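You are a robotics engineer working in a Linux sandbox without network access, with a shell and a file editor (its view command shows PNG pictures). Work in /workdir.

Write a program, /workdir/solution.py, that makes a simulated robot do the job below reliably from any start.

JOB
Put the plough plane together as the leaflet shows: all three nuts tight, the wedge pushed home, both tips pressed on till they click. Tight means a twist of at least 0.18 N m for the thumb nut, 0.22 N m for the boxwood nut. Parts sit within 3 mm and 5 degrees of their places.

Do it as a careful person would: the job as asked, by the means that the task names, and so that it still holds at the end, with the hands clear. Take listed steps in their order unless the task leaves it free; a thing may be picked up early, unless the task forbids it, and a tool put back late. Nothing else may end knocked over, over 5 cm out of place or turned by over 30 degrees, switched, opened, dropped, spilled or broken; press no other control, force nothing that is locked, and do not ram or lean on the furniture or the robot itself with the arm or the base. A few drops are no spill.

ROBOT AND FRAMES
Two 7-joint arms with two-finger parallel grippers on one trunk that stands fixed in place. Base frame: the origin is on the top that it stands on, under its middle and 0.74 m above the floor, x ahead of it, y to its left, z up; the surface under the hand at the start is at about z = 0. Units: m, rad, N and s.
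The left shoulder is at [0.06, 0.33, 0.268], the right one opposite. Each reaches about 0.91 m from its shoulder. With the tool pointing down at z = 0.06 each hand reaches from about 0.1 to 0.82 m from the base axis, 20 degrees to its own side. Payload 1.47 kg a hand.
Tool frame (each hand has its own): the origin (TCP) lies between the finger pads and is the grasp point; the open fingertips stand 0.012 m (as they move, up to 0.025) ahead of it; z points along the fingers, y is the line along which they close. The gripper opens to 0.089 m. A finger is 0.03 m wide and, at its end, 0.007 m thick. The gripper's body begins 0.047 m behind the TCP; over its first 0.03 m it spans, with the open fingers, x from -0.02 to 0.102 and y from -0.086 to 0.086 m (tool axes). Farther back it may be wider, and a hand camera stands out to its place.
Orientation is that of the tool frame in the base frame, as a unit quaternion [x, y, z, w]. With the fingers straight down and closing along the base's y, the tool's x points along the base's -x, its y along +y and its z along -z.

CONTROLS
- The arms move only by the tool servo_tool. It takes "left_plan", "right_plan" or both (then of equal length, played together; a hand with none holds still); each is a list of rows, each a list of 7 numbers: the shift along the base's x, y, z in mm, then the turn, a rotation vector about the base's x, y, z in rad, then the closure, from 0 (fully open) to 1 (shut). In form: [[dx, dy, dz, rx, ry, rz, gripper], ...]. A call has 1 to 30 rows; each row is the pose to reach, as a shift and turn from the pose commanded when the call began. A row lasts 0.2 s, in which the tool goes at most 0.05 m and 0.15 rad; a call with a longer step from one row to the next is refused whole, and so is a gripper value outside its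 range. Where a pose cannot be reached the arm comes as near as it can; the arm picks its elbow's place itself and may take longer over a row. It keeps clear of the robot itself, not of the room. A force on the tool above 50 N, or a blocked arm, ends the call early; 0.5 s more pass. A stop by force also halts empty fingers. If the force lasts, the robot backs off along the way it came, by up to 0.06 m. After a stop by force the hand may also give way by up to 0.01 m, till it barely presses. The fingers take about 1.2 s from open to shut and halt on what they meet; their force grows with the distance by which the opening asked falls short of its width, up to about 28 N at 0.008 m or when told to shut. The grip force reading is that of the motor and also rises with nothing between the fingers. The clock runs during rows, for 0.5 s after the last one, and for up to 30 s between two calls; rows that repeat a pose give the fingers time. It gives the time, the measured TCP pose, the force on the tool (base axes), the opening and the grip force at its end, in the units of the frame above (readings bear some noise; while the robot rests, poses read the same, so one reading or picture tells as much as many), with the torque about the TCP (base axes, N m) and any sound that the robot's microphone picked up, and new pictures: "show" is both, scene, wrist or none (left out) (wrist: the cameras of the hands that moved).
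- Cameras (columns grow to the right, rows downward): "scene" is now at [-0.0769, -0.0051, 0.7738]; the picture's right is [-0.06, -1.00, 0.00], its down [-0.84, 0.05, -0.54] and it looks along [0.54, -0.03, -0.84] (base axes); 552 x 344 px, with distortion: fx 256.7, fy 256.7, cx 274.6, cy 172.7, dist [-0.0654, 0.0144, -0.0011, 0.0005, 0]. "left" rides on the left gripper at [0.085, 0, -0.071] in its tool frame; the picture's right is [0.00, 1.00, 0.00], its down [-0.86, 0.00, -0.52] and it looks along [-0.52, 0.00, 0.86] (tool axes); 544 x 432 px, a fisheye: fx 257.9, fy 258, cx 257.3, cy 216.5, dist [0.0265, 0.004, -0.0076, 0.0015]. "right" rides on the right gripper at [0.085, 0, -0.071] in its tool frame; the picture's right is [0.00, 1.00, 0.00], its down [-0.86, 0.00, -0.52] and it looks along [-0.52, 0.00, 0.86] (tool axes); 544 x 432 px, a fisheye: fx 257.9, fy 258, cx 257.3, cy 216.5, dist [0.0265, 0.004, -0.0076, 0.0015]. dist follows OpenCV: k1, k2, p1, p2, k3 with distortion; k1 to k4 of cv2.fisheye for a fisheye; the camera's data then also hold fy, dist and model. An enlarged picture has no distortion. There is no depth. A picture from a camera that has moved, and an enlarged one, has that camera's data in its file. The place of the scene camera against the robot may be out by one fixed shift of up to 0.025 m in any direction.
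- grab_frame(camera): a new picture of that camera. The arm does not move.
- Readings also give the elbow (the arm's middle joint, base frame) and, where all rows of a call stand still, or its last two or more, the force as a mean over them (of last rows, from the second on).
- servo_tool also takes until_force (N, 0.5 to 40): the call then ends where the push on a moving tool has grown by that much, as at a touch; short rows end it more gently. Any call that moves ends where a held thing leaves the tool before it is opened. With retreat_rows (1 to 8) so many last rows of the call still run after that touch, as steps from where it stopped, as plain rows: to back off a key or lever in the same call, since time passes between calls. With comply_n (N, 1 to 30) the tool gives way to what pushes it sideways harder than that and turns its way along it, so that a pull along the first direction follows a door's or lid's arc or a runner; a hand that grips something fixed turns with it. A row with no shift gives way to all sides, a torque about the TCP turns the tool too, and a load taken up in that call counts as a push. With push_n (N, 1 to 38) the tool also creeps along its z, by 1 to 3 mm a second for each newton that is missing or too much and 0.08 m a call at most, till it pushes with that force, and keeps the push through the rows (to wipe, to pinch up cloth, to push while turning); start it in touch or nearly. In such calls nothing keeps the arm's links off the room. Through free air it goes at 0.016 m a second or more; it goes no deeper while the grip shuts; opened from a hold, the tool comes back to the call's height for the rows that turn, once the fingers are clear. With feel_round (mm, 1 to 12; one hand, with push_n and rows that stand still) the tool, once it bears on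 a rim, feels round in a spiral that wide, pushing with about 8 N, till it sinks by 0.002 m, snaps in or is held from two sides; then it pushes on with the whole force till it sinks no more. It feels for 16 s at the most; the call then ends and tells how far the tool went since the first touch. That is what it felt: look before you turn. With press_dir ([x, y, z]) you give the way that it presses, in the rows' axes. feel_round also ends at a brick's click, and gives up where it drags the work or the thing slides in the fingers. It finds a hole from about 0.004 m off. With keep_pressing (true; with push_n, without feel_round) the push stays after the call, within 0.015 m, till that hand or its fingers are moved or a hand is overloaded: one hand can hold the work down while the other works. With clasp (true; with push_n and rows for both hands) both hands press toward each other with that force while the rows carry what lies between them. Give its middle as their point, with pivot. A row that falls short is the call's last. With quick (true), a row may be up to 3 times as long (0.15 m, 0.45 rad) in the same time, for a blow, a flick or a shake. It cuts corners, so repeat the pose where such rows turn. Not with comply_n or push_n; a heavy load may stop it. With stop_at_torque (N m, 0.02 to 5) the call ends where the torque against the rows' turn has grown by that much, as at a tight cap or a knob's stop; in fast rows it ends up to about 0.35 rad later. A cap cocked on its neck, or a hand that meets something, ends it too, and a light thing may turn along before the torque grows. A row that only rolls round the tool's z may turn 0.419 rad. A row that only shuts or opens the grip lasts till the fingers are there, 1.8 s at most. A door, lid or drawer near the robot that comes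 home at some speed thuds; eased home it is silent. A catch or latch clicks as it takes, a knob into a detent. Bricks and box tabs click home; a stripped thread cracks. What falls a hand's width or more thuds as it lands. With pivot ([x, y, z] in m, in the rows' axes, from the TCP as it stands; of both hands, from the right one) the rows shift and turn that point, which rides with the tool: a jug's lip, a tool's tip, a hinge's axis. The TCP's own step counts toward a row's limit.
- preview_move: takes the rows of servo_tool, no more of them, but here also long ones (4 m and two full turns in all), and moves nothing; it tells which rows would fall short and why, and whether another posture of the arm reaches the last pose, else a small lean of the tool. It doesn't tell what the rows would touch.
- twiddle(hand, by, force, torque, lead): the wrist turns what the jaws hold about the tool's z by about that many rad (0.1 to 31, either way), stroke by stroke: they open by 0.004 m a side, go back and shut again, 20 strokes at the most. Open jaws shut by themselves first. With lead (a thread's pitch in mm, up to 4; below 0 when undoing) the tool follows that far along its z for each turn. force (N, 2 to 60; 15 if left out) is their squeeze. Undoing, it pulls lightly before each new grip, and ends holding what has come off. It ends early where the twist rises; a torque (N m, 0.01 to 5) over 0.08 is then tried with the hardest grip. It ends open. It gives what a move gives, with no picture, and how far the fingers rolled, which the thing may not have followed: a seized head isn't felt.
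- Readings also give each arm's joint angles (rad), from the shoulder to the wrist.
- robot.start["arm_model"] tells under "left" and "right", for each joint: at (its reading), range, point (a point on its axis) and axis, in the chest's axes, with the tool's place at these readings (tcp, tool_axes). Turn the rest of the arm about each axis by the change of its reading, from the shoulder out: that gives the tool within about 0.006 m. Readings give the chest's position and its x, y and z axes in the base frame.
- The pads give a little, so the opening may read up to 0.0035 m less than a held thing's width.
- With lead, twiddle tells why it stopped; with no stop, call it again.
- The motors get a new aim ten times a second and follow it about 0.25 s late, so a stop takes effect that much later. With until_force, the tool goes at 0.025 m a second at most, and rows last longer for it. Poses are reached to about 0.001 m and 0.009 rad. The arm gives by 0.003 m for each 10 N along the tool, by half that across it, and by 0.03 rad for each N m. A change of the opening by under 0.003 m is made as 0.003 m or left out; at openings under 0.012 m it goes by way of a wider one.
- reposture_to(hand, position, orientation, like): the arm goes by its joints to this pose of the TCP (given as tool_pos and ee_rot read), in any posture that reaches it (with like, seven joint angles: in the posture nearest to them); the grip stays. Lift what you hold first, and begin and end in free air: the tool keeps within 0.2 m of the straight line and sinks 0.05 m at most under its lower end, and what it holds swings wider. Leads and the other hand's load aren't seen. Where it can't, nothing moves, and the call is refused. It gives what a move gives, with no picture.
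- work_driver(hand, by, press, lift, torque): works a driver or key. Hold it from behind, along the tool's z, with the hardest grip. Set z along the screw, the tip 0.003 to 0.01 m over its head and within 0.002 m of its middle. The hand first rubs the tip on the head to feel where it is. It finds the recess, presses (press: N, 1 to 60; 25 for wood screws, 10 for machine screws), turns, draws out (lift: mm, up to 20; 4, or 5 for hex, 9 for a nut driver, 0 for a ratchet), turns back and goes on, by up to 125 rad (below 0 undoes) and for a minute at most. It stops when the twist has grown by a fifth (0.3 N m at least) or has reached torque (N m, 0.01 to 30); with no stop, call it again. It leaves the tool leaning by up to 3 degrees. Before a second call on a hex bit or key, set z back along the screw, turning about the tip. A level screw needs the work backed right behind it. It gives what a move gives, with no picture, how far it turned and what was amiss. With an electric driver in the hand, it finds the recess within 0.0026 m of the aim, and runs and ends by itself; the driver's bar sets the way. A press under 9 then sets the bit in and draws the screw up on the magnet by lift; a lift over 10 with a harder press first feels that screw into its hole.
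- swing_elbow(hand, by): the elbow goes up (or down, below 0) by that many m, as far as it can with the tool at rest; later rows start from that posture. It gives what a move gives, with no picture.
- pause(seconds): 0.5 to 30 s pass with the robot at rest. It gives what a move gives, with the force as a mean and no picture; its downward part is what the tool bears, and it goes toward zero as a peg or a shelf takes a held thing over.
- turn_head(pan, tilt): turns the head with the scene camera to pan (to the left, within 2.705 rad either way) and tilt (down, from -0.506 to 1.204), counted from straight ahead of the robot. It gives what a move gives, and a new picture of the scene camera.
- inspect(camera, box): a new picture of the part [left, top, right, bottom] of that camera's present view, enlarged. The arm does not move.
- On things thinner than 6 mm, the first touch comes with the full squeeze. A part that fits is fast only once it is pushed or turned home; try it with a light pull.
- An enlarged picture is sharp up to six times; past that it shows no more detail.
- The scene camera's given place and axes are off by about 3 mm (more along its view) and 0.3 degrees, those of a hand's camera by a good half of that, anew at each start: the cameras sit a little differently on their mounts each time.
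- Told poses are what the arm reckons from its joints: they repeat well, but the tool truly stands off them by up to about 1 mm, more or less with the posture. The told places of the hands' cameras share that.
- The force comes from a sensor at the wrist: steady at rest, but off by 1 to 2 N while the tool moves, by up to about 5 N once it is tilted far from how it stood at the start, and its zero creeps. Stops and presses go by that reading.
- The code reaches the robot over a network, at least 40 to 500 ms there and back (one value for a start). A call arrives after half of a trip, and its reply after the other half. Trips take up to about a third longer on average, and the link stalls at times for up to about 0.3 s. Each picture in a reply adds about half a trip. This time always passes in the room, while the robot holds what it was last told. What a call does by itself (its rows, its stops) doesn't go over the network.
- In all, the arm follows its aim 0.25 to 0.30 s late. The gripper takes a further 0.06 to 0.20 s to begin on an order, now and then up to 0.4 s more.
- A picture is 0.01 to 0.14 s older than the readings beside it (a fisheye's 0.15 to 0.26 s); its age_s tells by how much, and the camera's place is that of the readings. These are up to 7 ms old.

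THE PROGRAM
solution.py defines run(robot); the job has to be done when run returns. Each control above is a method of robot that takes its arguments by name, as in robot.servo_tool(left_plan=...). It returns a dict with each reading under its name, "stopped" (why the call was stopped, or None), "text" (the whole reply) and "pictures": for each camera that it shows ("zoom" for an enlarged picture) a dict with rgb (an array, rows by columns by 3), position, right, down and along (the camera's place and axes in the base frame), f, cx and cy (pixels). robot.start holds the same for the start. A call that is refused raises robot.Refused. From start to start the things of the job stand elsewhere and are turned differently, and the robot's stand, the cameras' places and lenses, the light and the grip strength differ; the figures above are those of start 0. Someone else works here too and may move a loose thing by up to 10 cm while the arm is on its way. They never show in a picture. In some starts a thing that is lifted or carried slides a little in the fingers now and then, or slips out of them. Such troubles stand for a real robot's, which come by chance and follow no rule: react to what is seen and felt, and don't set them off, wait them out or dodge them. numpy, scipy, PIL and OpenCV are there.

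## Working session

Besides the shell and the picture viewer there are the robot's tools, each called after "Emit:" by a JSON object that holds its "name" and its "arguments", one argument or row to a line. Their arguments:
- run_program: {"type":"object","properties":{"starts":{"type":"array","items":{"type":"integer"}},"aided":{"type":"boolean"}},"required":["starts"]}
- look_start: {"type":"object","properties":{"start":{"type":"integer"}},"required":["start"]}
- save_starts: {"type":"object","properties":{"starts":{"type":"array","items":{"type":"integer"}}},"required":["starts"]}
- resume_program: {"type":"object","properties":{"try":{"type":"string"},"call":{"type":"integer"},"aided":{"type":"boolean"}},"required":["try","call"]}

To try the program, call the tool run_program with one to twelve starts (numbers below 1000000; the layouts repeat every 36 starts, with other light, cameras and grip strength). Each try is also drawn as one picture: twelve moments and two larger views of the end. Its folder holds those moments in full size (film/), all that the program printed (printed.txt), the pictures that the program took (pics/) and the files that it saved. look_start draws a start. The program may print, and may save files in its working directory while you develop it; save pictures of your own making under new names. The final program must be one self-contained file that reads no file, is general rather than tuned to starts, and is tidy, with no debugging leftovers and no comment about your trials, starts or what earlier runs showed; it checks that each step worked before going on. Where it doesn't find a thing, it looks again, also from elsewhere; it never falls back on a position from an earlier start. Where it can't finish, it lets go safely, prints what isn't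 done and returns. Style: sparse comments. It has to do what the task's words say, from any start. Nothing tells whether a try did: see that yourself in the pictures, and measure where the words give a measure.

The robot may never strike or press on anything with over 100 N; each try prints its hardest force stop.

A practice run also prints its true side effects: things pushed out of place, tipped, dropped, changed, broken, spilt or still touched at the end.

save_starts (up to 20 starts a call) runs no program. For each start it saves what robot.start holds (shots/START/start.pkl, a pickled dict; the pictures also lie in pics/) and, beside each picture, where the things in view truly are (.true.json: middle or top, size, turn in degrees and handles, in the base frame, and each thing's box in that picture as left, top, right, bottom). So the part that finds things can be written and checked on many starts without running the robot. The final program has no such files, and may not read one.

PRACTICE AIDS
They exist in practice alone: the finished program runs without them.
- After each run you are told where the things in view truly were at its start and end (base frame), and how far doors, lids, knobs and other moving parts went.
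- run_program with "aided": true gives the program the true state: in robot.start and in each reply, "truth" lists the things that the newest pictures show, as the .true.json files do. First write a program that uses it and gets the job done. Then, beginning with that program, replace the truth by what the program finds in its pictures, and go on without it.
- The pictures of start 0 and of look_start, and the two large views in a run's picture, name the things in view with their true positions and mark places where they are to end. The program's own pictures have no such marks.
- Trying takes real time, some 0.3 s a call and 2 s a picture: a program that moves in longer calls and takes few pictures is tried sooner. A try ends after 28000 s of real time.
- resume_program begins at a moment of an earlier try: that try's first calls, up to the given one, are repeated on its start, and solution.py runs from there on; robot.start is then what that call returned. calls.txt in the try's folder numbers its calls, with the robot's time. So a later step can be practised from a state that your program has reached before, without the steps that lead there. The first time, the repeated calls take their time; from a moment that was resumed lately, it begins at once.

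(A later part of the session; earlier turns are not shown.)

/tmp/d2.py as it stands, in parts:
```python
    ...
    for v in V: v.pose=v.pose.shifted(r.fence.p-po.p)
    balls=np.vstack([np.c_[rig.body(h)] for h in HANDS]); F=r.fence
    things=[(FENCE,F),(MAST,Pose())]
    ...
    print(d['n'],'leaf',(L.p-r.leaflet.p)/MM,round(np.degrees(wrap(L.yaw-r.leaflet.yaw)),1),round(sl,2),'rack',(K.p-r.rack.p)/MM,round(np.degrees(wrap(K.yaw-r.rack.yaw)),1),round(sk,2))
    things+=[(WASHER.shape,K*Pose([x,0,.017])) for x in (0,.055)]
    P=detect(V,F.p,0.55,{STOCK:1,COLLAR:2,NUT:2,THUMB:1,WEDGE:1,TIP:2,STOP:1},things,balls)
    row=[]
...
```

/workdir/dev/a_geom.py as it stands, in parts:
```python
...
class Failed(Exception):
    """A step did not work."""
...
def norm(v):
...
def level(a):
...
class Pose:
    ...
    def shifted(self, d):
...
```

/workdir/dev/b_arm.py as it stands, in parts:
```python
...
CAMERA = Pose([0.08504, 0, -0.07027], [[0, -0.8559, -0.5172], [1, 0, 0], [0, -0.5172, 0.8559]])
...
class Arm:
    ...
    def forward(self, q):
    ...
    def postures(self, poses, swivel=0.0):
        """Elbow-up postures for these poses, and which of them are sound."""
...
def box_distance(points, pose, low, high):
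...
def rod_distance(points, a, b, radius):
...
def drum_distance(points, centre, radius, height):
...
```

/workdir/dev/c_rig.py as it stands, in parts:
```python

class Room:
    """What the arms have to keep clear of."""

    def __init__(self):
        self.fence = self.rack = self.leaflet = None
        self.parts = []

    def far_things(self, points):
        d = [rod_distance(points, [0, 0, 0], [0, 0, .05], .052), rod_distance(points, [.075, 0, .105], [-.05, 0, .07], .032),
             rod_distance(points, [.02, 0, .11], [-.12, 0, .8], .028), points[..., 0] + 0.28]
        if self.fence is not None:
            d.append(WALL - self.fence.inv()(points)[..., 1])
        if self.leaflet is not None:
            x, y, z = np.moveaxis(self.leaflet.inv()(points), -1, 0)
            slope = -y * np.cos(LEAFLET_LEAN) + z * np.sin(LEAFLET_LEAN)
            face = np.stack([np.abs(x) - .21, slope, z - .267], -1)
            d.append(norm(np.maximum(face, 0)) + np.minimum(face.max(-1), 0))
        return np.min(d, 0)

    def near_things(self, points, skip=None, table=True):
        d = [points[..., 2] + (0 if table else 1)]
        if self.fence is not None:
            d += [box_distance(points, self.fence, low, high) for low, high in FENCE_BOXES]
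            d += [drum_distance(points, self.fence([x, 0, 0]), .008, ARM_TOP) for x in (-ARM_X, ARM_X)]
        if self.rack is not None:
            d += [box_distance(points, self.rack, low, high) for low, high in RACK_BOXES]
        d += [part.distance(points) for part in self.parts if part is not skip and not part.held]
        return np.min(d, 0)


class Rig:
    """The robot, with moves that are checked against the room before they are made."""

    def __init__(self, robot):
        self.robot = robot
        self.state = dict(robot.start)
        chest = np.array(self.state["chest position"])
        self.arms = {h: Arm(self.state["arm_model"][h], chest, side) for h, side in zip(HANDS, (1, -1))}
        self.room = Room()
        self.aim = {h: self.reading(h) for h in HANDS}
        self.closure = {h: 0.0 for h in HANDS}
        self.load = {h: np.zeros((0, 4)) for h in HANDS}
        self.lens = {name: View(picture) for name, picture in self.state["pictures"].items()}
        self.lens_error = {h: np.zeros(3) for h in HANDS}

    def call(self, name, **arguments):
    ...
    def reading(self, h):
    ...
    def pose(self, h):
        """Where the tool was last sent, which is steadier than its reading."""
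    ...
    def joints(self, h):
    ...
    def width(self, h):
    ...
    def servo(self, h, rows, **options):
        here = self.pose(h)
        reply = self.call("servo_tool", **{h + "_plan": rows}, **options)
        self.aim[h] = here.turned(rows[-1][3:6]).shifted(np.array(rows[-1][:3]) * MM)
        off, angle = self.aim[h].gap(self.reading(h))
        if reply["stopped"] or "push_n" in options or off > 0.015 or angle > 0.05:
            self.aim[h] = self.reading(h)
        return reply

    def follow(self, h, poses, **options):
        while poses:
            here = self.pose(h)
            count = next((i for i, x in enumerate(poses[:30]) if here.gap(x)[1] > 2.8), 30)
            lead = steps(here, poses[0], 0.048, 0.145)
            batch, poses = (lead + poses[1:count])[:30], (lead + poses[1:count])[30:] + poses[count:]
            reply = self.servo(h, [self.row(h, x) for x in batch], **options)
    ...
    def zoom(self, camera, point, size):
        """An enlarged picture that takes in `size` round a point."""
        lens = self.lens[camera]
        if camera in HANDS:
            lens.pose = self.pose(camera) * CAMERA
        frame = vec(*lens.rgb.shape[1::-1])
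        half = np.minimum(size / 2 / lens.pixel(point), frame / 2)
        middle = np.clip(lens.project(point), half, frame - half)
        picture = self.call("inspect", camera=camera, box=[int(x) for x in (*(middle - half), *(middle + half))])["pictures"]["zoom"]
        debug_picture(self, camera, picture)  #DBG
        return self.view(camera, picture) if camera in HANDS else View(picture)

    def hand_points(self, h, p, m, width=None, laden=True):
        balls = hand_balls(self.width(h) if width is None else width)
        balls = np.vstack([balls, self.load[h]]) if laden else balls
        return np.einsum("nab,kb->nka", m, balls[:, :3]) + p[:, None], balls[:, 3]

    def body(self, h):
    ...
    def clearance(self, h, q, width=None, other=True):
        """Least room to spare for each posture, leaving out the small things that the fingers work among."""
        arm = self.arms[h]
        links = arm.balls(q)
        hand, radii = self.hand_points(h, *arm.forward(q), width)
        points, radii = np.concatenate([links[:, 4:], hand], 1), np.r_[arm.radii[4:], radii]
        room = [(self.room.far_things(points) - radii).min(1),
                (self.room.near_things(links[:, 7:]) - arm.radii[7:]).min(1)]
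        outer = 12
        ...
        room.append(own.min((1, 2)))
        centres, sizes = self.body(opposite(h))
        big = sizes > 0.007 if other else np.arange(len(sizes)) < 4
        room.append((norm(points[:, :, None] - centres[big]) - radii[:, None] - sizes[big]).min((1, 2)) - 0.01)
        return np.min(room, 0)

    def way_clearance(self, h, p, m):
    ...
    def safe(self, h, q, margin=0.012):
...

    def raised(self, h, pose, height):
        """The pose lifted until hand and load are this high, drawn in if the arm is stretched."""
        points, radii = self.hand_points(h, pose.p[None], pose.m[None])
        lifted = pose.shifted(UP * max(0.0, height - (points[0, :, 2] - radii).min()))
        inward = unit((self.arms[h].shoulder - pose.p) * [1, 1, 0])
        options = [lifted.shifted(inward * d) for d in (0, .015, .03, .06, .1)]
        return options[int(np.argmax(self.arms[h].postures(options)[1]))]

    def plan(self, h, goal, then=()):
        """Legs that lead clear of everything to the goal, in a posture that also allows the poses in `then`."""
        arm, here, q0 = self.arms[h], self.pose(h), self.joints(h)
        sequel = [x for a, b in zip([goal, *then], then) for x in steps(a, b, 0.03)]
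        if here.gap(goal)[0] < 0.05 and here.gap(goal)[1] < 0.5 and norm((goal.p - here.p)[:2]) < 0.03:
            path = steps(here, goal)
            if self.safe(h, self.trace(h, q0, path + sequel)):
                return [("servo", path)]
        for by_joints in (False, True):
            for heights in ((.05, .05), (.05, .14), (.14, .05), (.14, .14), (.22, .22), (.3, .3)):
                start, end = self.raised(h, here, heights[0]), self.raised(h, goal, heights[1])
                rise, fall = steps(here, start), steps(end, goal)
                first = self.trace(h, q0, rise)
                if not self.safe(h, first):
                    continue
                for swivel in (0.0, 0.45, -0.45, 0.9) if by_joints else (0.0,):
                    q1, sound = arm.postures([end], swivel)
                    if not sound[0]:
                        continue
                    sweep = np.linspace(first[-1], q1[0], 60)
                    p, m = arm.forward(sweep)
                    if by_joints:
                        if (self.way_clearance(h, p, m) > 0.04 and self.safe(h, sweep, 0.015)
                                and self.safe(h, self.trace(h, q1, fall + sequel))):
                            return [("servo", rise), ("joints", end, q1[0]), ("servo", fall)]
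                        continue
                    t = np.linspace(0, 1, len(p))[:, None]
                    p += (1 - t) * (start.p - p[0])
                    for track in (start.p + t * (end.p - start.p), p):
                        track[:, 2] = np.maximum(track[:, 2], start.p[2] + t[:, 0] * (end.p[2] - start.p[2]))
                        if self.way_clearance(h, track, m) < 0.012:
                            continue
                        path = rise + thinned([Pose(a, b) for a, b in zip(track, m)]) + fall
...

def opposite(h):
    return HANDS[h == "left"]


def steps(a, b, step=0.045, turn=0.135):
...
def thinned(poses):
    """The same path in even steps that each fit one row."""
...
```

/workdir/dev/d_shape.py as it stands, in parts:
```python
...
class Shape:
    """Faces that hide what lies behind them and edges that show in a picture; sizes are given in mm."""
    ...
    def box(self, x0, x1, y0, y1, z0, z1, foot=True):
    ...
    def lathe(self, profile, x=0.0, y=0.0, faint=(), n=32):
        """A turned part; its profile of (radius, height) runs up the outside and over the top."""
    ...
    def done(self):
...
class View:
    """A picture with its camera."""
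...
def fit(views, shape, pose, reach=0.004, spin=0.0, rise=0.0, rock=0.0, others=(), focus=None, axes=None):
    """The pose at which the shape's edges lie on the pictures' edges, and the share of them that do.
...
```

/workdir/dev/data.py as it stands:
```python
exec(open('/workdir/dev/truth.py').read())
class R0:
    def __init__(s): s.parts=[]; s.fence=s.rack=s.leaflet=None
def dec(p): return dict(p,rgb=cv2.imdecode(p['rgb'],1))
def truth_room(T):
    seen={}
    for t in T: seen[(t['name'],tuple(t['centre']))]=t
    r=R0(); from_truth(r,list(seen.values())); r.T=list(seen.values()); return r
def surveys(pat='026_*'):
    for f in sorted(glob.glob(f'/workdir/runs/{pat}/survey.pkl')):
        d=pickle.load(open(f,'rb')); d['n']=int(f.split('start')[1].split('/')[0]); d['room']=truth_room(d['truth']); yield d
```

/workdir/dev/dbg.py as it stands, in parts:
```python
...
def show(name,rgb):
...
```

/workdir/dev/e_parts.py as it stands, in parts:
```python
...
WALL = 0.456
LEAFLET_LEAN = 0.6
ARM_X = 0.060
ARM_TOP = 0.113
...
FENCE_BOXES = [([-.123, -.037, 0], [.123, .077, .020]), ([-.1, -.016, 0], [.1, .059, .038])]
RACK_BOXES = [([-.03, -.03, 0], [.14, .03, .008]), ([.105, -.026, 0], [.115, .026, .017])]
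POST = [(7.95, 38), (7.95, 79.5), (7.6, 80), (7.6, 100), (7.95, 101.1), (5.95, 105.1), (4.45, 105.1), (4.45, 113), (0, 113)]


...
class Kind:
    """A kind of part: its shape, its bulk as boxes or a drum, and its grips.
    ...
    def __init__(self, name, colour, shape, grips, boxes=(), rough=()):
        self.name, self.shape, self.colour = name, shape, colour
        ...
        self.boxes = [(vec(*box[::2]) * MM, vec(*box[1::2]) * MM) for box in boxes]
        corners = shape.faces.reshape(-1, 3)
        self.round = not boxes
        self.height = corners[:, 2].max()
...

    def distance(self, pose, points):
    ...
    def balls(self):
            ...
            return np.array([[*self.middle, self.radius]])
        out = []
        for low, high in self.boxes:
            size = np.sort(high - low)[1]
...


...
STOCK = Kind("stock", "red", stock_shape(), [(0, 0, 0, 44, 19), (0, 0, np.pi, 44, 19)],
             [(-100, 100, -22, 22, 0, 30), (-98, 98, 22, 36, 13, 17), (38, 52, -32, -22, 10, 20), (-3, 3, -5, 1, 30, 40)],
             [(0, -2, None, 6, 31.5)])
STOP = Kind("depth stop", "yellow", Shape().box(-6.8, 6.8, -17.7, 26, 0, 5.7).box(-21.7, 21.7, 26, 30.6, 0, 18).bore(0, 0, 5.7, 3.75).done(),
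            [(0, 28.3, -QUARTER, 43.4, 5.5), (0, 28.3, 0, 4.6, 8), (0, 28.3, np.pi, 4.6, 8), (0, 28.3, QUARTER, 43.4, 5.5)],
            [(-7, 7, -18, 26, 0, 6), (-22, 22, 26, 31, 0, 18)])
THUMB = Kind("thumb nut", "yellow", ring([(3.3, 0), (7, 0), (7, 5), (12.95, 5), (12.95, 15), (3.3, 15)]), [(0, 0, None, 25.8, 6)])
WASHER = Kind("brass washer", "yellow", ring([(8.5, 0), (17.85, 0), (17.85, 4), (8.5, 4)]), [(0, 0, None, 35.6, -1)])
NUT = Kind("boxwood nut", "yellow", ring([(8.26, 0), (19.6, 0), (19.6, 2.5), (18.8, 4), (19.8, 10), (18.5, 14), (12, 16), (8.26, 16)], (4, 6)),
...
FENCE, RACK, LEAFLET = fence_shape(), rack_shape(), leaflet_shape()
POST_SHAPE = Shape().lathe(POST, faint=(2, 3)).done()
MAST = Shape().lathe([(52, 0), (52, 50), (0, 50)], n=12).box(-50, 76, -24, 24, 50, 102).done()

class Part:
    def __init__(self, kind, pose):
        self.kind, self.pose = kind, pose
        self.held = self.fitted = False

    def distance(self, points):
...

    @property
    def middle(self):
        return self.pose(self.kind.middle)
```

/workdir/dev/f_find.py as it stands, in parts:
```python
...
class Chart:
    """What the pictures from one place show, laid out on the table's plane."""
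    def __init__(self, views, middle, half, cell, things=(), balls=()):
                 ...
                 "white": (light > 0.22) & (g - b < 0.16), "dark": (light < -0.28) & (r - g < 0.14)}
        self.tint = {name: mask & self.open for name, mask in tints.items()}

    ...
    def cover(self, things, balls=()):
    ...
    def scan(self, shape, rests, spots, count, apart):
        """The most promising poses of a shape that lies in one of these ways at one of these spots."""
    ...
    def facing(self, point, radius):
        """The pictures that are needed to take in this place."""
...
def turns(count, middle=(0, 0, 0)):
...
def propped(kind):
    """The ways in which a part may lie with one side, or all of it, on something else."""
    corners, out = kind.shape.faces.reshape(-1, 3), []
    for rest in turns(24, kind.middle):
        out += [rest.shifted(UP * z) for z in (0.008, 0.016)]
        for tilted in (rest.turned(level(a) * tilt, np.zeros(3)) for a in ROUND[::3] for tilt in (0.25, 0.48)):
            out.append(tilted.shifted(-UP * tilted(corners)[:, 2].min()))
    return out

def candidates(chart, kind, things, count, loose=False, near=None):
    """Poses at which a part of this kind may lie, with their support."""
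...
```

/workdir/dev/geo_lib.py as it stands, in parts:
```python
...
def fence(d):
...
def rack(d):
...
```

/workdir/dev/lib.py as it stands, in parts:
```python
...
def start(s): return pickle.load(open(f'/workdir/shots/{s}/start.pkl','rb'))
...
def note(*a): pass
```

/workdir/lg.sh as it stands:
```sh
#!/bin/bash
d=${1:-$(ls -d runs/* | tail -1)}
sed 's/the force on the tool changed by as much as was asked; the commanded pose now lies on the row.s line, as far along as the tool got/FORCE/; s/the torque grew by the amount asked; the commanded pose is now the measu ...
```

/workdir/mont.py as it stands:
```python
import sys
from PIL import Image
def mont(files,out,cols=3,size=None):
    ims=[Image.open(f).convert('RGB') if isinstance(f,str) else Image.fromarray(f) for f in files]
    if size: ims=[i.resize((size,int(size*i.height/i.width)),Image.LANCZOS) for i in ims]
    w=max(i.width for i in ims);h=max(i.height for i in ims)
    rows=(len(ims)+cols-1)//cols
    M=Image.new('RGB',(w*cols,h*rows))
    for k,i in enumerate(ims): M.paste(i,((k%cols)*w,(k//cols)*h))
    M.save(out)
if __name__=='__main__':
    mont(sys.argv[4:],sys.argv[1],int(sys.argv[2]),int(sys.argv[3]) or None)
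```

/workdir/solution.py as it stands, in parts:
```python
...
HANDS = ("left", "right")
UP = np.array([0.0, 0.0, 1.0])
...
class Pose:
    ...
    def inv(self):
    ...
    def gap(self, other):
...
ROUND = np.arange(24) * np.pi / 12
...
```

View /tmp/m.png

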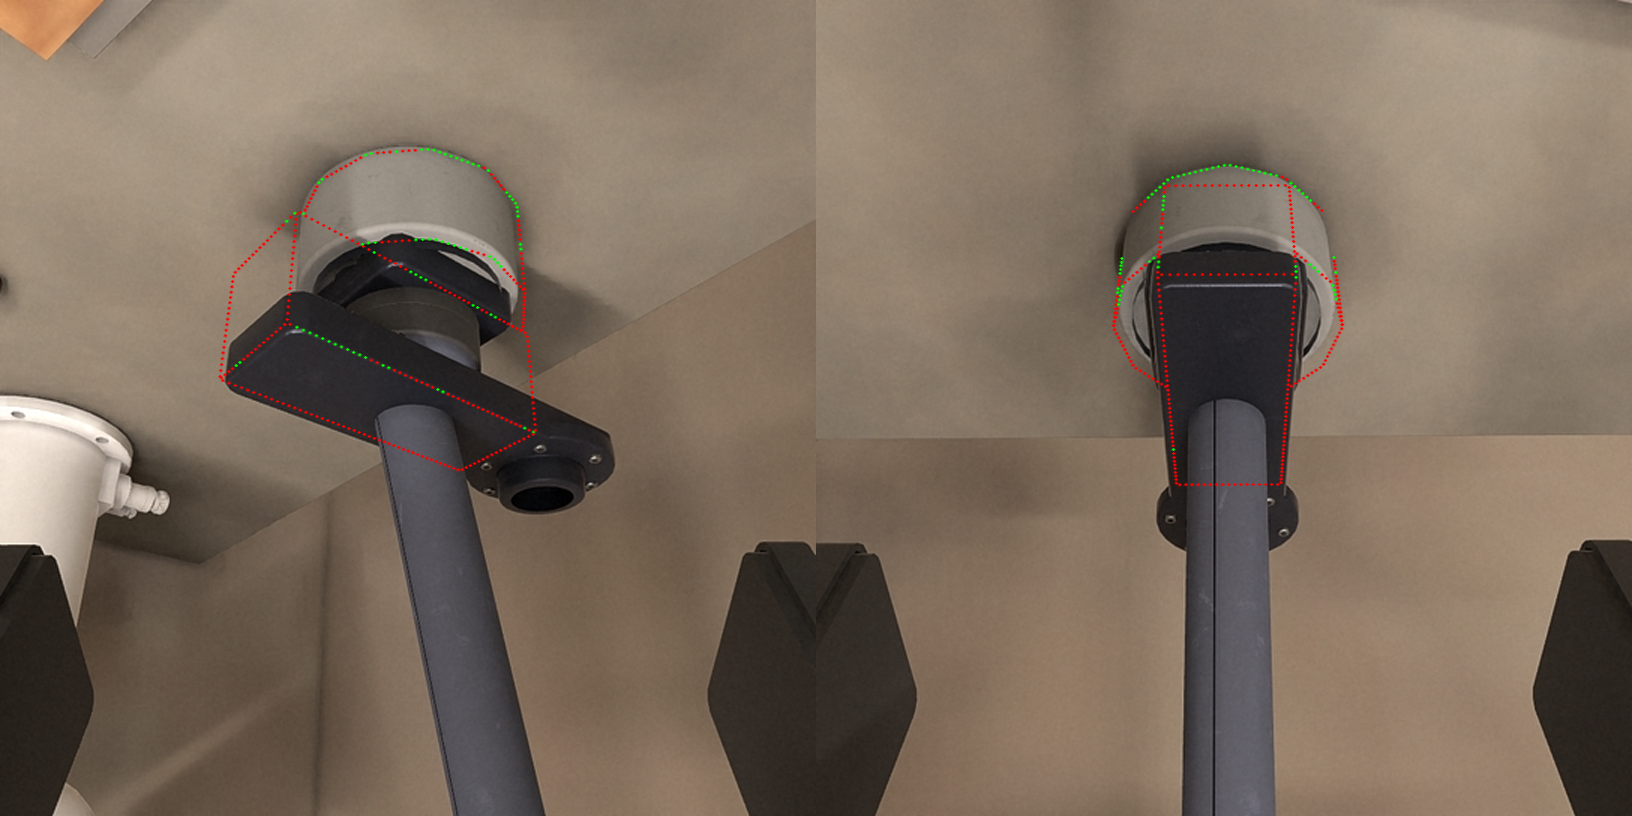

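```bash
cd /workdir && cat > /tmp/s4.py <<'E'
exec(open('/workdir/dev/lib.py').read())
A,B=[View(pickle.load(open(f'/workdir/runs/009_start33/{n}.pkl','rb'))) for n in('m_a','m_b')]
def on_y0(v,uv):
    d=v.pose.m@np.r_[(np.array(uv)/1.5-v.centre)/v.f,1]; return v.pose.p-d*v.pose.p[1]/d[1]
for uv in((410,420),(455,620),(498,815),(375,420),(445,420),(452,815),(545,815),(255,350),(612,465),(541,495)): print(uv,on_y0(A,uv)*1000)
for s in (0,13,24): 
    p=start(s)['pictures']['scene']; print(p['position'],start(s)['head pan, tilt'])
E
python3 /tmp/s4.py
```

```text
(410, 420) [  0.07  -0.   103.48]
(455, 620) [-22.12   0.   183.37]
(498, 815) [-40.16   0.   249.92]
(375, 420) [ 18.29   0.   110.01]
(445, 420) [-19.67   0.    96.41]
(452, 815) [-18.1   -0.   250.98]
(545, 815) [-64.83  -0.   248.75]
(255, 350) [ 74.41   0.   100.5 ]
(612, 465) [-136.26    0.     81.4 ]
(541, 495) [-78.37   0.   115.  ]
[-0.08 -0.01  0.77] [-0.061, 1.0]
[-0.07 -0.03  0.79] [-0.281, 0.803]
[-0.09  0.02  0.77] [0.279, 1.101]
```

```bash
cd /workdir && ./lg.sh runs/019_start19 | sed -n 1,200p | grep -v "^checkpoint" | cut -c1-330 | awk 'NR>12' | head -60; ./lg.sh runs/020_start19 | cut -c1-330 | sed -n 8,50p; python3 -c "
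import pickle
m=pickle.load(open('shots/0/start.pkl','rb'))['arm_model']['left']; print(m['range'])"
```

```text
  #64 t125.5 r30 servo left=2 p[0.5019,-0.0312,0.1255] F[0.2,0.1,-0.6] T[-0.01,0.02,-0.01] w0.026 g22.1
  #65 t127.6 r35 servo left=6 until_force=4 p[0.501,-0.0317,0.1197] F[-0.5,0.2,0.5] T[0.03,0.09,-0.02] w0.0255 g21.9 stopped in row 6 (left hand): FORCE
above goal [-0.29 -0.54  4.86]
every row is in reach
  #66 t131.9 r54 servo left=11 stop_at_torque=0.08 p[0.5008,-0.0317,0.1193] F[-2.7,0.3,-1.5] T[0.0,0.04,0.02] w0.0255 g9.4
j [ 0.42  0.46  0.30  1.77 -0.16  0.94 -2.00]
  #67 t135.9 r61 servo left=14 p[0.5016,-0.0314,0.1194] F[0.4,0.1,-0.1] T[-0.02,0.05,0.0] w0.032 g0.0
  #68 t140.0 r78 servo left=11 stop_at_torque=0.08 p[0.5013,-0.0317,0.1181] F[-2.7,0.2,0.0] T[0.02,0.06,0.03] w0.0255 g10.4
j [ 0.41  0.47  0.31  1.76 -0.17  0.94 -2.00]
  #69 t143.9 r86 servo left=14 p[0.5018,-0.0314,0.1182] F[0.0,0.0,0.2] T[0.0,0.0,0.0] w0.0313 g0.0
nut [ 0.35 -1.23  2.90] 0.64 j [ 0.98  0.47 -0.34  1.76  0.19  0.94  1.87]
  #71 t148.6 r104 servo left=11 stop_at_torque=0.08 p[0.5008,-0.0316,0.1174] F[-2.5,0.5,-0.1] T[-0.01,0.07,0.02] w0.026 g10.5
j [ 0.38  0.47  0.35  1.77 -0.20  0.94 -1.98]
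  #72 t152.5 r111 servo left=14 p[0.5024,-0.0313,0.1179] F[0.4,-0.3,0.4] T[0.04,0.05,0.0] w0.032 g0.2
  #73 t155.9 r125 servo left=11 stop_at_torque=0.08 p[0.5006,-0.0317,0.117] F[-4.4,0.8,0.0] T[-0.02,0.09,0.03] w0.0255 g10.7
j [ 0.37  0.47  0.36  1.77 -0.20  0.93 -1.98]
  #74 t160.2 r133 servo left=14 p[0.5019,-0.0313,0.1168] F[0.2,-0.2,0.1] T[0.03,0.01,0.0] w0.032 g0.0
nut [ 0.63 -0.73  1.67] 0.61 j [ 0.95  0.47 -0.30  1.76  0.17  0.93  1.88]
  #76 t165.2 r153 servo left=11 stop_at_torque=0.08 p[0.5008,-0.032,0.1163] F[-2.6,0.5,-0.4] T[-0.01,0.02,0.02] w0.026 g10.6
j [ 0.36  0.48  0.38  1.76 -0.22  0.94 -1.96]
  #77 t169.4 r162 servo left=14 p[0.5016,-0.0319,0.1161] F[0.1,-0.1,-0.2] T[0.02,0.02,0.01] w0.032 g0.0
  #78 t172.9 r176 servo left=11 stop_at_torque=0.08 p[0.5012,-0.0316,0.1157] F[-3.0,1.1,0.6] T[0.02,0.02,0.02] w0.0255 g11.2
j [ 0.34  0.48  0.41  1.77 -0.23  0.94 -1.96]
  #79 t177.1 r187 servo left=14 p[0.5016,-0.0309,0.116] F[0.1,-0.2,-0.2] T[0.02,0.0,0.01] w0.032 g0.1
nut [ 0.45 -1.28  0.47] 0.64 j [ 0.92  0.46 -0.27  1.77  0.15  0.93  1.89]
  #81 t181.2 r203 servo left=11 stop_at_torque=0.08 p[0.5003,-0.0318,0.1155] F[-4.8,1.2,1.4] T[0.03,0.07,0.02] w0.026 g10.4
j [ 0.29  0.49  0.46  1.77 -0.26  0.94 -1.94]
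  #82 t185.8 r215 servo left=14 p[0.5019,-0.0309,0.1143] F[0.2,0.2,-0.1] T[-0.03,0.03,0.01] w0.032 g0.0
  #83 t189.3 r230 servo left=11 stop_at_torque=0.08 p[0.5006,-0.0316,0.114] F[-2.6,0.0,-0.4] T[0.03,0.07,0.03] w0.0255 g9.9
j [ 0.27  0.50  0.48  1.76 -0.28  0.94 -1.93]
  #84 t193.3 r239 servo left=14 p[0.5019,-0.0314,0.1143] F[0.3,0.1,-0.6] T[-0.01,0.03,0.0] w0.032 g0.1
nut [ 0.65 -0.99 -0.92] 0.68 j [ 0.83  0.46 -0.16  1.77  0.10  0.92  1.93]
  #86 t197.9 r261 servo left=11 stop_at_torque=0.08 p[0.5005,-0.0317,0.1134] F[-2.2,0.5,-0.1] T[0.03,0.07,0.03] w0.0255 g10.7
j [ 0.26  0.51  0.50  1.77 -0.29  0.94 -1.91]
  #87 t201.8 r269 servo left=14 p[0.5017,-0.0317,0.1134] F[0.1,-0.3,-0.2] T[0.04,0.02,0.01] w0.0313 g0.1
  #88 t204.7 r277 servo left=11 stop_at_torque=0.08 p[0.5024,-0.0316,0.1132] F[-0.1,0.1,0.3] T[0.01,0.03,-0.05] w0.0255 g10.0 stopped in row 6 (left hand): TORQUE
j [ 0.63  0.46  0.07  1.76 -0.04  0.92  0.73]
  #89 t206.2 r282 servo left=3 p[0.5024,-0.0316,0.1133] F[0.4,0.5,0.1] T[-0.01,0.03,-0.03] w0.0255 g9.6
  #90 t218.6 r326 twidd by=3 lead=1.0 torque=0.25 p[0.5025,-0.0314,0.1127] F[0.2,2.2,-1.6] T[0.11,0.05,0.02] w0.038 g0.1 fingers rolled: 0.192 strokes: 2 stopped: the twist at the wrist rose to the torque asked for
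nut [-0.73 -1.51 -1.36] 0.66 j [ 0.58  0.47  0.12  1.76 -0.07  0.93  0.47]
  #92 t220.6 r336 servo left=1 p[0.5026,-0.0326,0.1138] F[-0.2,1.5,0.5] T[0.03,0.02,0.01] w0.034 g0.0
  #93 t221.9 r340 servo left=2 p[0.5022,-0.0317,0.1528] F[0.3,-0.1,0.0] T[0.02,0.03,0.0] w0.034 g0.1
  #94 t224.1 r343 servo left=6 p[0.5012,0.0841,0.0803] F[0.3,-0.1,-0.2] T[0.0,0.03,0.01] w0.034 g0.1
  #95 t226.0 r345 servo left=1 p[0.4998,0.0842,0.0798] F[0.2,-0.2,-0.2] T[0.02,0.03,0.0] w0.0883 g0.1
  #96 t227.5 r347 servo left=2 p[0.5004,0.0842,0.0196] F[0.1,0.0,-0.2] T[0.0,0.01,0.0] w0.0883 g0.1
  #97 t229.1 r349 servo left=3 p[0.5004,0.0844,0.0145] F[0.0,0.2,-0.1] T[-0.03,-0.01,0.01] w0.0883 g0.2
  #98 t230.6 r351 servo left=3 p[0.5004,0.0841,0.0125] F[0.3,0.1,0.0] T[-0.02,0.03,0.0] w0.0883 g0.1
  #99 t232.1 r353 servo left=3 p[0.5005,0.0839,0.0122] F[-1.3,0.7,3.7] T[0.03,0.06,0.01] w0.0888 g1.2
  #100 t233.6 r355 servo left=3 p[0.5005,0.0838,0.0121] F[-3.7,2.4,8.7] T[0.04,0.1,0.03] w0.0892 g1.6
  #101 t235.2 r357 servo left=3 p[0.5005,0.0838,0.0121] F[-5.9,3.5,13.2] T[0.07,0.11,0.02] w0.0892 g1.0
  #102 t236.7 r359 servo left=3 p[0.5005,0.0838,0.0122] F[-1.8,1.3,4.5] T[0.04,0.07,0.01] w0.0892 g0.5
  #103 t237.8 r361 servo left=1 p[0.4993,0.0847,0.0498] F[0.2,-0.2,-0.7] T[0.03,0.04,0.0] w0.0883 g0.1
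look thumb nut [ 2.37  1.31 -0.00] -0.0 0.57
  #110 t252.1 r357 servo left=12 p[0.5614,-0.0354,0.1616] F[0.1,-0.2,0.1] T[0.03,0.0,0.0] w0.0352 g21.6
held [ 0.15 -0.05 -0.43] -0.16 0.94 free [ 0.05 -0.00 -0.05] [0.09 0.06 0.00]
target [-0.01 -1.02  0.00] 0.63
lift 0.0
  #112 t254.2 r362 servo left=2 p[0.5598,-0.0363,0.1417] F[0.2,-0.2,-0.3] T[0.03,0.03,0.01] w0.0352 g21.7
  #113 t256.7 r368 servo left=8 until_force=18 p[0.5603,-0.0367,0.1045] F[-0.2,0.3,2.2] T[0.04,0.01,0.02] w0.0352 g22.0
short by [0.00 0.00 0.50]
  #114 t258.3 r375 servo left=3 p[0.5603,-0.0366,0.1045] F[0.6,0.0,2.5] T[0.04,0.0,0.02] w0.0352 g21.7
  #115 t259.6 r382 servo left=1 p[0.5594,-0.0365,0.1037] F[0.2,-0.7,0.8] T[0.04,0.04,0.0] w0.0432 g0.1
  #116 t260.9 r385 servo left=1 p[0.5601,-0.0362,0.1425] F[0.4,0.0,0.4] T[-0.01,0.06,0.0] w0.0432 g0.0
look brass washer [-0.24 -1.52  0.00] 0.0 0.95
checkpoint 6 after call 117
== fit brass washer [0.25 0.04 0.02] [((0.0), 'left', 0), ((0.01), 'left', 0)]
  #118 t265.1 r393 servo left=11 p[0.2496,0.0351,0.0857] F[-0.1,0.0,-0.2] T[0.01,-0.01,0.01] w0.0432 g0.1
look brass washer [-0.46 -0.04  0.00] -0.0 0.97
  #120 t268.6 r400 servo left=6 until_force=6 p[0.2499,0.0353,0.0403] F[0.0,-0.2,0.0] T[0.04,0.0,0.01] w0.0432 g0.0
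  #121 t270.1 r402 servo left=1 p[0.2498,0.0352,0.0407] F[0.0,-0.2,0.6] T[0.04,0.0,0.01] w0.0361 g21.6
  #122 t273.0 r408 servo left=9 p[0.4413,-0.0348,0.1604] F[0.3,-0.4,-0.2] T[0.06,0.03,0.01] w0.0361 g21.7
held [ 0.36 -0.07 -0.33] 0.23 0.92 free [-0.24  0.02  0.25] [-0.49 -0.37 -0.00]
target [-0.15 -0.93  0.00] 0.66
lift 0.0
  #124 t275.1 r415 servo left=2 p[0.4398,-0.0359,0.1412] F[0.2,-0.3,-0.3] T[0.05,0.03,0.01] w0.0361 g22.2
  #125 t277.6 r421 servo left=8 until_force=18 p[0.44,-0.0363,0.1045] F[-0.5,0.3,2.8] T[0.06,0.04,0.03] w0.0361 g22.1
short by [0.00 0.00 0.50]
  #126 t279.2 r429 servo left=3 p[0.4401,-0.0364,0.1045] F[-0.5,0.2,2.7] T[0.05,0.03,0.03] w0.0361 g21.6
  #127 t280.7 r437 servo left=1 p[0.4404,-0.0365,0.1037] F[0.7,0.0,0.7] T[0.03,0.03,0.01] w0.0437 g0.0
  #128 t282.0 r441 servo left=1 p[0.4398,-0.0361,0.1421] F[0.0,-0.3,0.7] T[0.04,-0.01,0.01] w0.0437 g0.1
look brass washer [-0.16 -1.24  0.00] 0.0 0.94
checkpoint 7 after call 129
== fit boxwood nut [0.38 0.05 0.00] [((0.02), 'left', 0), ((0.04), 'left', 0)]
  #130 t285.2 r447 servo left=7 p[0.3774,0.0472,0.0716] F[0.3,0.2,0.6] T[-0.03,0.04,0.01] w0.0437 g0.0
  #131 t286.8 r449 servo left=1 p[0.3772,0.0472,0.0718] F[0.3,0.0,0.4] T[0.0,0.04,0.01] w0.0476 g0.1
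look boxwood nut [-0.79  0.05  0.00] 0.0 0.69
  #133 t290.3 r455 servo left=6 until_force=6 p[0.3769,0.0485,0.0267] F[0.5,-0.4,0.1] T[0.05,0.06,0.0] w0.0476 g0.1
  #134 t292.4 r459 servo left=1 p[0.3768,0.0486,0.0268] F[0.2,0.0,0.2] T[0.01,0.03,0.0] w0.0391 g21.2
  #135 t297.6 r468 servo left=21 p[0.5607,-0.0356,0.1644] F[0.4,-0.5,0.2] T[0.05,0.06,0.0] w0.0391 g21.4
held [0.08 0.02 0.14] -0.05 0.63 free [-0.09  0.01  0.07] [-0.01 -0.07  0.00]
target [ 0.17 -0.87  0.00] 0.77
  #137 t300.1 r474 servo left=3 p[0.5608,-0.0358,0.1429] F[0.1,-0.1,-0.1] T[0.02,0.0,0.0] w0.0391 g21.6
  #138 t304.1 r484 servo left=17 until_force=6 p[0.5605,-0.0364,0.1213] F[0.4,-0.4,0.8] T[0.03,0.06,0.01] w0.0391 g21.6 stopped in row 15 (left hand): FORCE
above goal [ 0.33 -0.45 10.21]
nut [ 0.34 -1.37 10.26] 0.59 j [ 0.75  0.62 -0.15  1.50  0.10  1.03  2.40]
  #140 t308.9 r502 servo left=14 stop_at_torque=0.1 p[0.561,-0.0357,0.1198] F[-1.0,0.1,2.5] T[-0.01,0.03,0.03] w0.0391 g9.3
[[-3.05433, 3.05433], [-2.02458, 2.05949], [-3.05433, 3.05433], [-0.05236, 3.15905], [-3.05433, 3.05433], [-1.65806, 3.10669], [-3.05433, 3.05433]]
```

```bash
cd /workdir && cp -r dev dev_bak1 && python3 - <<'E'
p='dev/e_parts.py'; s=open(p).read()
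s=s.replace('''RACK_BOXES = [([-.03, -.03, 0], [.14, .03, .008]), ([.105, -.026, 0], [.115, .026, .017])]
''','''RACK_BOXES = [([-.03, -.03, 0], [.14, .03, .008]), ([.105, -.026, 0], [.115, .026, .017])]
PEGS = [Pose([x, 0, 0.017]) for x in (0, 0.055)]
''')
s=s.replace('''MAST = Shape().lathe([(52, 0), (52, 50), (0, 50)], n=12).box(-50, 76, -24, 24, 50, 102).done()''',
'''MAST = Shape().lathe([(53, 0), (53, 46), (0, 46)], n=12).box(-125, 75, -26, 26, 81, 104).done()''')
s=s.replace('Kind("depth stop", "yellow"','Kind("depth stop", "brass"').replace('Kind("thumb nut", "yellow"','Kind("thumb nut", "brass"').replace('Kind("brass washer", "yellow"','Kind("brass washer", "brass"')
s=s.replace('''        self.held = self.fitted = False
''','''        self.held = self.fitted = False
''')
s=s.replace('''    @property
    def middle(self):
        return self.pose(self.kind.middle)
''','''    @property
    def middle(self):
        return self.pose(self.kind.middle)

    @property
    def corners(self):
        return self.pose(self.kind.corners)
''')
s=s.replace('''        corners = shape.faces.reshape(-1, 3)
        self.round''','''        self.corners = corners = np.unique(shape.faces.reshape(-1, 3), axis=0)
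        self.round''')
open(p,'w').write(s)

p='dev/c_rig.py'; s=open(p).read()
a=s.index('class Room:'); b=s.index('class Rig:')
s=s[:a]+'''class Room:
    """What stands on and round the table."""

    def __init__(self):
        self.fence = self.rack = self.leaflet = None
        self.parts = []

    def shapes(self, *skip):
        fixed = [(FENCE, self.fence), (RACK, self.rack), (LEAFLET, self.leaflet), (MAST, Pose())]
        return [(shape, pose) for shape, pose in fixed if pose is not None and shape not in skip] + [
            (part.kind.shape, part.pose) for part in self.parts if part not in skip]

    def far_things(self, points):
        """Distance to the head's mast, the walls and the leaflet."""
        mast = [drum_distance(points, np.zeros(3), .053, .05), drum_distance(points, np.zeros(3), .046, .09),
                box_distance(points, Pose(), [-.13, -.027, .08], [.076, .027, .105])]
        d = [np.min(mast, 0) + 0.006, rod_distance(points, [0, 0, .1], [-.17, 0, .75], .025), points[..., 0] + 0.28]
        if self.fence is not None:
            d.append(WALL - self.fence.inv()(points)[..., 1])
        if self.leaflet is not None:
            x, y, z = np.moveaxis(self.leaflet.inv()(points), -1, 0)
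            slope = -y * np.cos(LEAFLET_LEAN) + z * np.sin(LEAFLET_LEAN)
            face = np.stack([np.abs(x) - .215, slope, z - .267], -1)
            d.append(norm(np.maximum(face, 0)) + np.minimum(face.max(-1), 0))
        return np.min(d, 0)

    def near_things(self, points, skip=None, table=True):
        """Distance to the table, the jig, the rack and the parts."""
        d = [points[..., 2] + (0 if table else 1)]
        if self.fence is not None:
            d += [box_distance(points, self.fence, low, high) for low, high in FENCE_BOXES]
            d += [drum_distance(points, self.fence([x, 0, 0]), .008, ARM_TOP) for x in (-ARM_X, ARM_X)]
        if self.rack is not None:
            d += [box_distance(points, self.rack, low, high) for low, high in RACK_BOXES]
            d += [drum_distance(points, self.rack(peg.p * [1, 1, 0]), .0073, .023) for peg in PEGS]
        d += [part.distance(points) for part in self.parts if part is not skip and not part.held]
        return np.min(d, 0)


'''+s[b:]
s=s.replace('''        self.lens_error = {h: np.zeros(3) for h in HANDS}
''','''        self.lens_error = {name: np.zeros(3) for name in self.lens}
        self.least_width = {h: -1.0 for h in HANDS}
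        self.resting = {h: (arm.centres[:4], arm.radii[:4]) for h, arm in self.arms.items()}
''')
s=s.replace('''            self.aim[h] = self.reading(h)
        return reply

    def follow''','''            self.aim[h] = self.reading(h)
        self.check_hold(h)
        return reply

    def check_hold(self, h):
        if self.width(h) < self.least_width[h]:
            raise Failed("the part slipped out of the fingers")

    def follow''')
s=s.replace('''        if camera in HANDS:
            lens.pose = self.pose(camera) * CAMERA
        frame''','''        lens.pose = self.pose(camera) * CAMERA if camera in HANDS else lens.told.shifted(self.lens_error[camera])
        frame''')
s=s.replace('''        return self.view(camera, picture) if camera in HANDS else View(picture)
''','''        if camera in HANDS:
            return self.view(camera, picture)
        view = View(picture)
        view.pose = view.pose.shifted(self.lens_error[camera])
        return view

    def turn_head(self, pan, tilt):
        self.lens["scene"] = View(self.call("turn_head", pan=pan, tilt=tilt)["pictures"]["scene"])

    def balls(self, hands=HANDS):
        """The arms and the sockets behind their feet, as far as they may hide something."""
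        sockets = [[*self.arms[h].shoulder[:2] - [0.08, 0], 0.05, 0.07] for h in HANDS]
        return np.vstack([sockets, *(np.c_[self.body(h)] for h in hands)])
''')
s=s.replace('''        centres, sizes = self.body(opposite(h))
        big = sizes > 0.007 if other else np.arange(len(sizes)) < 4
''','''        centres, sizes = self.body(opposite(h)) if other else self.resting[opposite(h)]
        big = sizes > 0.007
''')
s=s.replace('''        """Least room to spare for each posture, leaving out the small things that the fingers work among."""''',
'''        """Least room to spare for each posture, leaving out the small things that the fingers work among.

        The other arm counts as it stands or, without `other`, as it will when it is parked.
        """''')
a=s.index('    def raised('); b=s.index('def opposite(')
s=s[:a]+'''    def raised(self, h, pose, height):
        """The pose lifted until hand and load are this high, and stepped aside where it is cramped there."""
        points, radii = self.hand_points(h, pose.p[None], pose.m[None])
        lift = max(0.0, height - (points[0, :, 2] - radii).min())
        for asides in ([np.zeros(3)], [level(a) * d for d in (.02, .05, .1) for a in ROUND[::3]]):
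            options = [pose.shifted(UP * lift + aside) for aside in asides]
            q, sound = self.arms[h].postures(options)
            cost = np.where(sound, norm(np.array(asides)) + 6 * np.maximum(0, 0.028 - self.clearance(h, q)), 9)
            if cost.min() == 0:
                break
        return options[int(np.argmin(cost))]

    def climb(self, h, low, high):
        """Steps between a pose among the things and one above them, or None if they would brush something."""
        first = low.shifted(UP * np.clip(high.p[2] - low.p[2], 0, 0.012))
        if norm((high.p - low.p)[:2]) < 1e-6:
            return steps(low, high)
        path = steps(first, high, 0.008)
        if self.way_clearance(h, np.array([x.p for x in path]), np.array([x.m for x in path])) > 0.001:
            return steps(low, first) + steps(first, high, 0.03)

    def plan(self, h, goal, then=()):
        """Legs that lead clear of everything to the goal, in a posture that also allows the poses in `then`."""
        arm, here, q0 = self.arms[h], self.pose(h), self.joints(h)
        sequel = [x for a, b in zip([goal, *then], then) for x in steps(a, b, 0.03, 0.3)]
        if here.gap(goal)[0] < 0.09 and here.gap(goal)[1] < 0.5 and norm((goal.p - here.p)[:2]) < 0.015:
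            path = steps(here, goal)
            if self.safe(h, self.trace(h, q0, path + sequel)):
                return [("servo", path)]
        starts, ends = {}, {}
        for height in (.05, .14, .22, .3):
            start, end = self.raised(h, here, height), self.raised(h, goal, height)
            rise, fall = self.climb(h, here, start), self.climb(h, goal, end)
            first = rise and self.trace(h, q0, rise)
            if rise and self.safe(h, first):
                starts[height] = start, rise, first[-1]
            if fall:
                ends[height] = end, fall[-2::-1] + [goal]
        pairs = sorted(((a, b) for a in starts for b in ends), key=lambda pair: sum(pair) + 0.1 * abs(pair[0] - pair[1]))
        for by_joints in (False, True):
            for a, b in pairs:
                (start, rise, q), (end, fall) = starts[a], ends[b]
                for swivel in (0.0, 0.45, -0.45, 0.9) if by_joints else (0.0,):
                    q1, sound = arm.postures([end], swivel)
                    if not sound[0]:
                        continue
                    sweep = np.linspace(q, q1[0], 60)
                    p, m = arm.forward(sweep)
                    t = np.linspace(0, 1, len(p))[:, None]
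                    line = start.p + t * (end.p - start.p)
                    if by_joints:
                        if (self.way_clearance(h, p, m) > 0.04 and norm(p - line).max() < 0.19 and self.safe(h, sweep, 0.015)
                                and self.safe(h, self.trace(h, q1, fall + sequel))):
                            return [("servo", rise), ("joints", end, q1[0]), ("servo", fall)]
                        continue
                    for track in (line, p + (1 - t) * (start.p - p[0])):
                        track[:, 2] = np.maximum(track[:, 2], line[:, 2])
                        if self.way_clearance(h, track, m) < 0.012:
                            continue
                        path = rise + thinned([Pose(*x) for x in zip(track, m)]) + fall
                        trace = self.trace(h, q0, path + sequel)
                        if self.safe(h, trace) and abs(trace[len(path) - 1, 2]) < 0.9:
                            return [("servo", path)]
        return None

    def travel(self, h, goal, then=(), legs=None):
        for attempt in range(3):
            legs = legs if legs and not attempt else self.plan(h, goal, then)
            if legs is None:
                raise Failed(f"the {h} arm has no clear way")
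            for kind, *leg in legs:
                if kind == "joints":
                    reply = self.call("reposture_to", hand=h, position=leg[0].p.tolist(), like=leg[1].tolist(),
                                      orientation=Rotation.from_matrix(leg[0].m).as_quat().tolist())
                    self.aim[h] = self.reading(h)
                    self.check_hold(h)
                elif len(legs) == 1 or self.pose(h).gap(leg[0][-1])[0] > 0.003:
                    reply = self.follow(h, leg[0])
                else:
                    continue
                if reply["stopped"]:
                    break
            off, angle = self.reading(h).gap(goal)
            if off < 0.004 and angle < 0.03:
                return
        raise Failed(f"the {h} hand did not arrive")


'''+s[b:]
open(p,'w').write(s)

p='dev/f_find.py'; s=open(p).read()
s=s.replace('''        self.tint = {name''','''        tints["brass"] = tints["yellow"] | tints["white"]
        self.tint = {name''')
a=s.index('def candidates(')
s=s[:a]+'''def candidates(chart, room, kind, count, loose=False):
    """Poses at which a part of this kind may lie, each with its merit."""
    spots = chart.spots(cv2.erode(chart.tint[kind.colour].astype(np.uint8), np.ones((2, 2))), 0.012)
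    spots = spots[room.far_things(spots) > 0.005]
    if not loose:
        spots = spots[room.near_things(spots + 0.003 * UP, table=False) > 0.004]
    rests = propped(kind) if loose else turns(1 if kind.round else int(2.5 * kind.radius / chart.cell), kind.middle)
    out = []
    for pose in chart.scan(kind.shape, rests, spots, count, 0.004 if loose else 0.012):
        views = chart.facing(pose(kind.middle), kind.radius)
        pose, support = fit(views, kind.shape, pose, 3 * chart.cell, 0 if kind.round else 3 * chart.cell / kind.radius,
                            0.004 * loose, 0.15 * loose, room.shapes())
        patch = chart.cover([(kind.shape, pose)])
        seen = (patch & chart.open).sum() / max(1, patch.sum())
        if room.near_things(pose(kind.corners)).min() > -0.005:
            out.append(((support - 0.04 * loose) * min(1.0, 0.4 + seen), kind, pose, chart))
    return out


def detect(views, middle, half, wanted, room, balls=()):
    """Add to the room the parts, at most so many of each kind, that these pictures show."""
    charts, pool, found = {}, [], []
    things = room.shapes(RACK)
    for kind, count in wanted.items():
        cell = 0.0025 if kind is STOCK else 0.0012
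        if cell not in charts:
            charts[cell] = Chart(views, middle, half, cell, things, balls)
        pool += candidates(charts[cell], room, kind, 2 * count + 4)
    for late in (False, True):
        if late and STOP in wanted:
            pool += candidates(charts[0.0012], room, STOP, 4, True)
        for merit, kind, pose, chart in sorted(pool, key=lambda c: -c[0] - 3 * c[1].radius):
            if merit < (0.5 if late else 0.62 if kind is not STOP else 9) or sum(p.kind is kind for p in found) >= wanted[kind]:
                continue
            patch = chart.cover([(kind.shape, pose)])
            share = chart.tint[kind.colour][patch].sum() / max((patch & chart.open).sum(), 0.5 * patch.sum(), 1)
            note('cand', kind.name, pose.p, round(merit, 2), round(share, 2))  #DBG
            if share > 0.35:
                found.append(Part(kind, pose))
                found[-1].support = merit  #DBG
                for other in charts.values():
                    taken = cv2.dilate(other.cover([(kind.shape, pose)]).astype(np.uint8), np.ones((3, 3))) > 0
                    other.tint = {name: mask & ~taken for name, mask in other.tint.items()}
    room.parts += found
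    return found
'''
s=s.replace("corners, out = kind.shape.faces.reshape(-1, 3), []\n    for rest","out = []\n    for rest").replace("tilted(corners)","tilted(kind.corners)")
open(p,'w').write(s)
E
python3 - <<'E'
p='/tmp/d2.py'; s=open(p).read()
s=s.replace("balls=np.vstack([np.c_[rig.body(h)] for h in HANDS])","balls=rig.balls()")
s=s.replace("    things+=[(WASHER.shape,K*Pose([x,0,.017])) for x in (0,.055)]\n","    R=Room(); R.fence,R.rack,R.leaflet=F,K,L; R.parts=[Part(WASHER,K*p) for p in PEGS]\n")
s=s.replace("STOP:1},things,balls)","STOP:1},R,balls)")
open(p,'w').write(s)
E
python3 /tmp/d2.py
```

```text
37 leaf [9.45 2.45 0.  ] -0.5 0.75 rack [ 1.18 -0.74  0.  ] -0.1 0.76
    8 stock 0.85 e0; collar 0.95 e1; wedge 0.86 e1; collar 0.94 e2; nut 0.89 e1; nut 0.88 e1; tip 0.78 e1; stop 0.80 e5 t21 1s 10s
38 leaf [ 3.47 -1.78  0.  ] 0.1 0.73 rack [ 0.27 -0.08 -0.  ] 0.3 0.76
    10 stock 0.72 e3; collar 0.94 e1; wedge 0.84 e1; collar 0.92 e1; nut 0.82 e1; nut 0.78 e1; tip 0.81 e0; nut 0.66 e2; tip 0.68 e0; stop 0.84 e5 a-5 t10 1s 9s
44 leaf [ 5.87  2.63 -0.  ] 0.0 0.73 rack [1.23 0.02 0.  ] -0.1 0.76
    9 stock 0.86 e1; wedge 0.86 e1; collar 0.92 e1; collar 0.91 e1; nut 0.85 e1; nut 0.78 e2; nut 0.74 e1; tip 0.69 e2; stop 0.77 e5 t24 1s 9s
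45 leaf [12.41 -2.42 -0.  ] -0.1 0.8 rack [ 0.13 -0.73  0.  ] 0.2 0.77
    10 stock 0.73 e2; nut 0.97 e3; wedge 0.83 e2; collar 0.90 e2; collar 0.89 e2; nut 0.82 e2; tip 0.82 e1; nut 0.73 e1; tip 0.73 e2; stop 0.86 e6 1s 9s
46 leaf [ 8.6  -2.87  0.  ] 0.5 0.77 rack [ 0.55 -0.13  0.  ] 0.2 0.77
    9 wedge 0.88 e2; collar 0.92 e0; nut 0.83 e2; collar 0.80 e0; tip 0.77 e0; tip 0.75 e2; nut 0.69 e2; nut 0.68 e1; stop 0.72 e2 t22 1s 10s
49 leaf [16.14 -2.09 -0.  ] -0.4 0.72 rack [-0.49  0.72  0.  ] 0.2 0.77
    10 stock 0.77 e1; collar 0.93 e1; wedge 0.84 e1; collar 0.91 e1; nut 0.92 e1; nut 0.88 e1; tip 0.79 e1; tip 0.75 e0; nut 0.69 e1; stop 0.84 e5 t4 1s 9s
53 leaf [9.87 2.93 0.  ] 0.2 0.74 rack [ 2.45 -0.38  0.  ] 0.4 0.73
    8 stock 0.79 e2; collar 0.95 e0; wedge 0.82 e2; nut 0.89 e2; nut 0.82 e0; collar 0.81 e1; nut 0.79 e1; stop 0.76 e21 t3 !!! 1s 9s
57 leaf [ 8.87 -3.1   0.  ] 0.7 0.79 rack [-0.24  0.12  0.  ] 0.5 0.81
    9 stock 0.83 e2; nut 0.95 e2; wedge 0.86 e1; nut 0.94 e2; collar 0.89 e1; collar 0.88 e3; tip 0.77 e1; nut 0.69 e2; stop 0.86 e4 t8 1s 10s
60 leaf [4.94 0.23 0.  ] 0.2 0.84 rack [ 0.68 -0.7  -0.  ] -0.2 0.87
    10 stock 0.78 e1; nut 0.99 e1; collar 0.94 e1; wedge 0.85 e3; collar 0.93 e2; nut 0.93 e1; tip 0.85 e0; nut 0.78 e1; tip 0.70 e1; stop 0.93 e1 1s 10s
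65 leaf [10.11 -3.4   0.  ] -0.3 0.72 rack [0.24 0.16 0.  ] 0.1 0.84
    10 stock 0.80 e1; collar 0.94 e1; tip 0.93 e1; wedge 0.80 e1; nut 0.83 e1; nut 0.81 e1; nut 0.75 e1; tip 0.74 e1; collar 0.66 e0; stop 0.84 e14 !!! 1s 10s
71 leaf [14.66  4.42 -0.  ] -0.3 0.76 rack [ 0.39 -0.58  0.  ] 0.2 0.81
    9 stock 0.84 e1; collar 0.93 e1; collar 0.91 e1; wedge 0.78 e1; nut 0.83 e1; nut 0.83 e1; tip 0.85 e1; stop 0.73 e2 t29; nut 0.53 e1 1s 10s
72 leaf [11.03  2.88 -0.  ] -0.5 0.68 rack [ 1.86 -0.33  0.  ] -0.3 0.79
    10 stock 0.85 e1; collar 0.94 e1; collar 0.94 e2; nut 0.93 e3; wedge 0.81 e2; nut 0.88 e1; nut 0.83 e1; tip 0.72 e1; tip 0.68 e1; stop 0.75 e1 1s 10s
```

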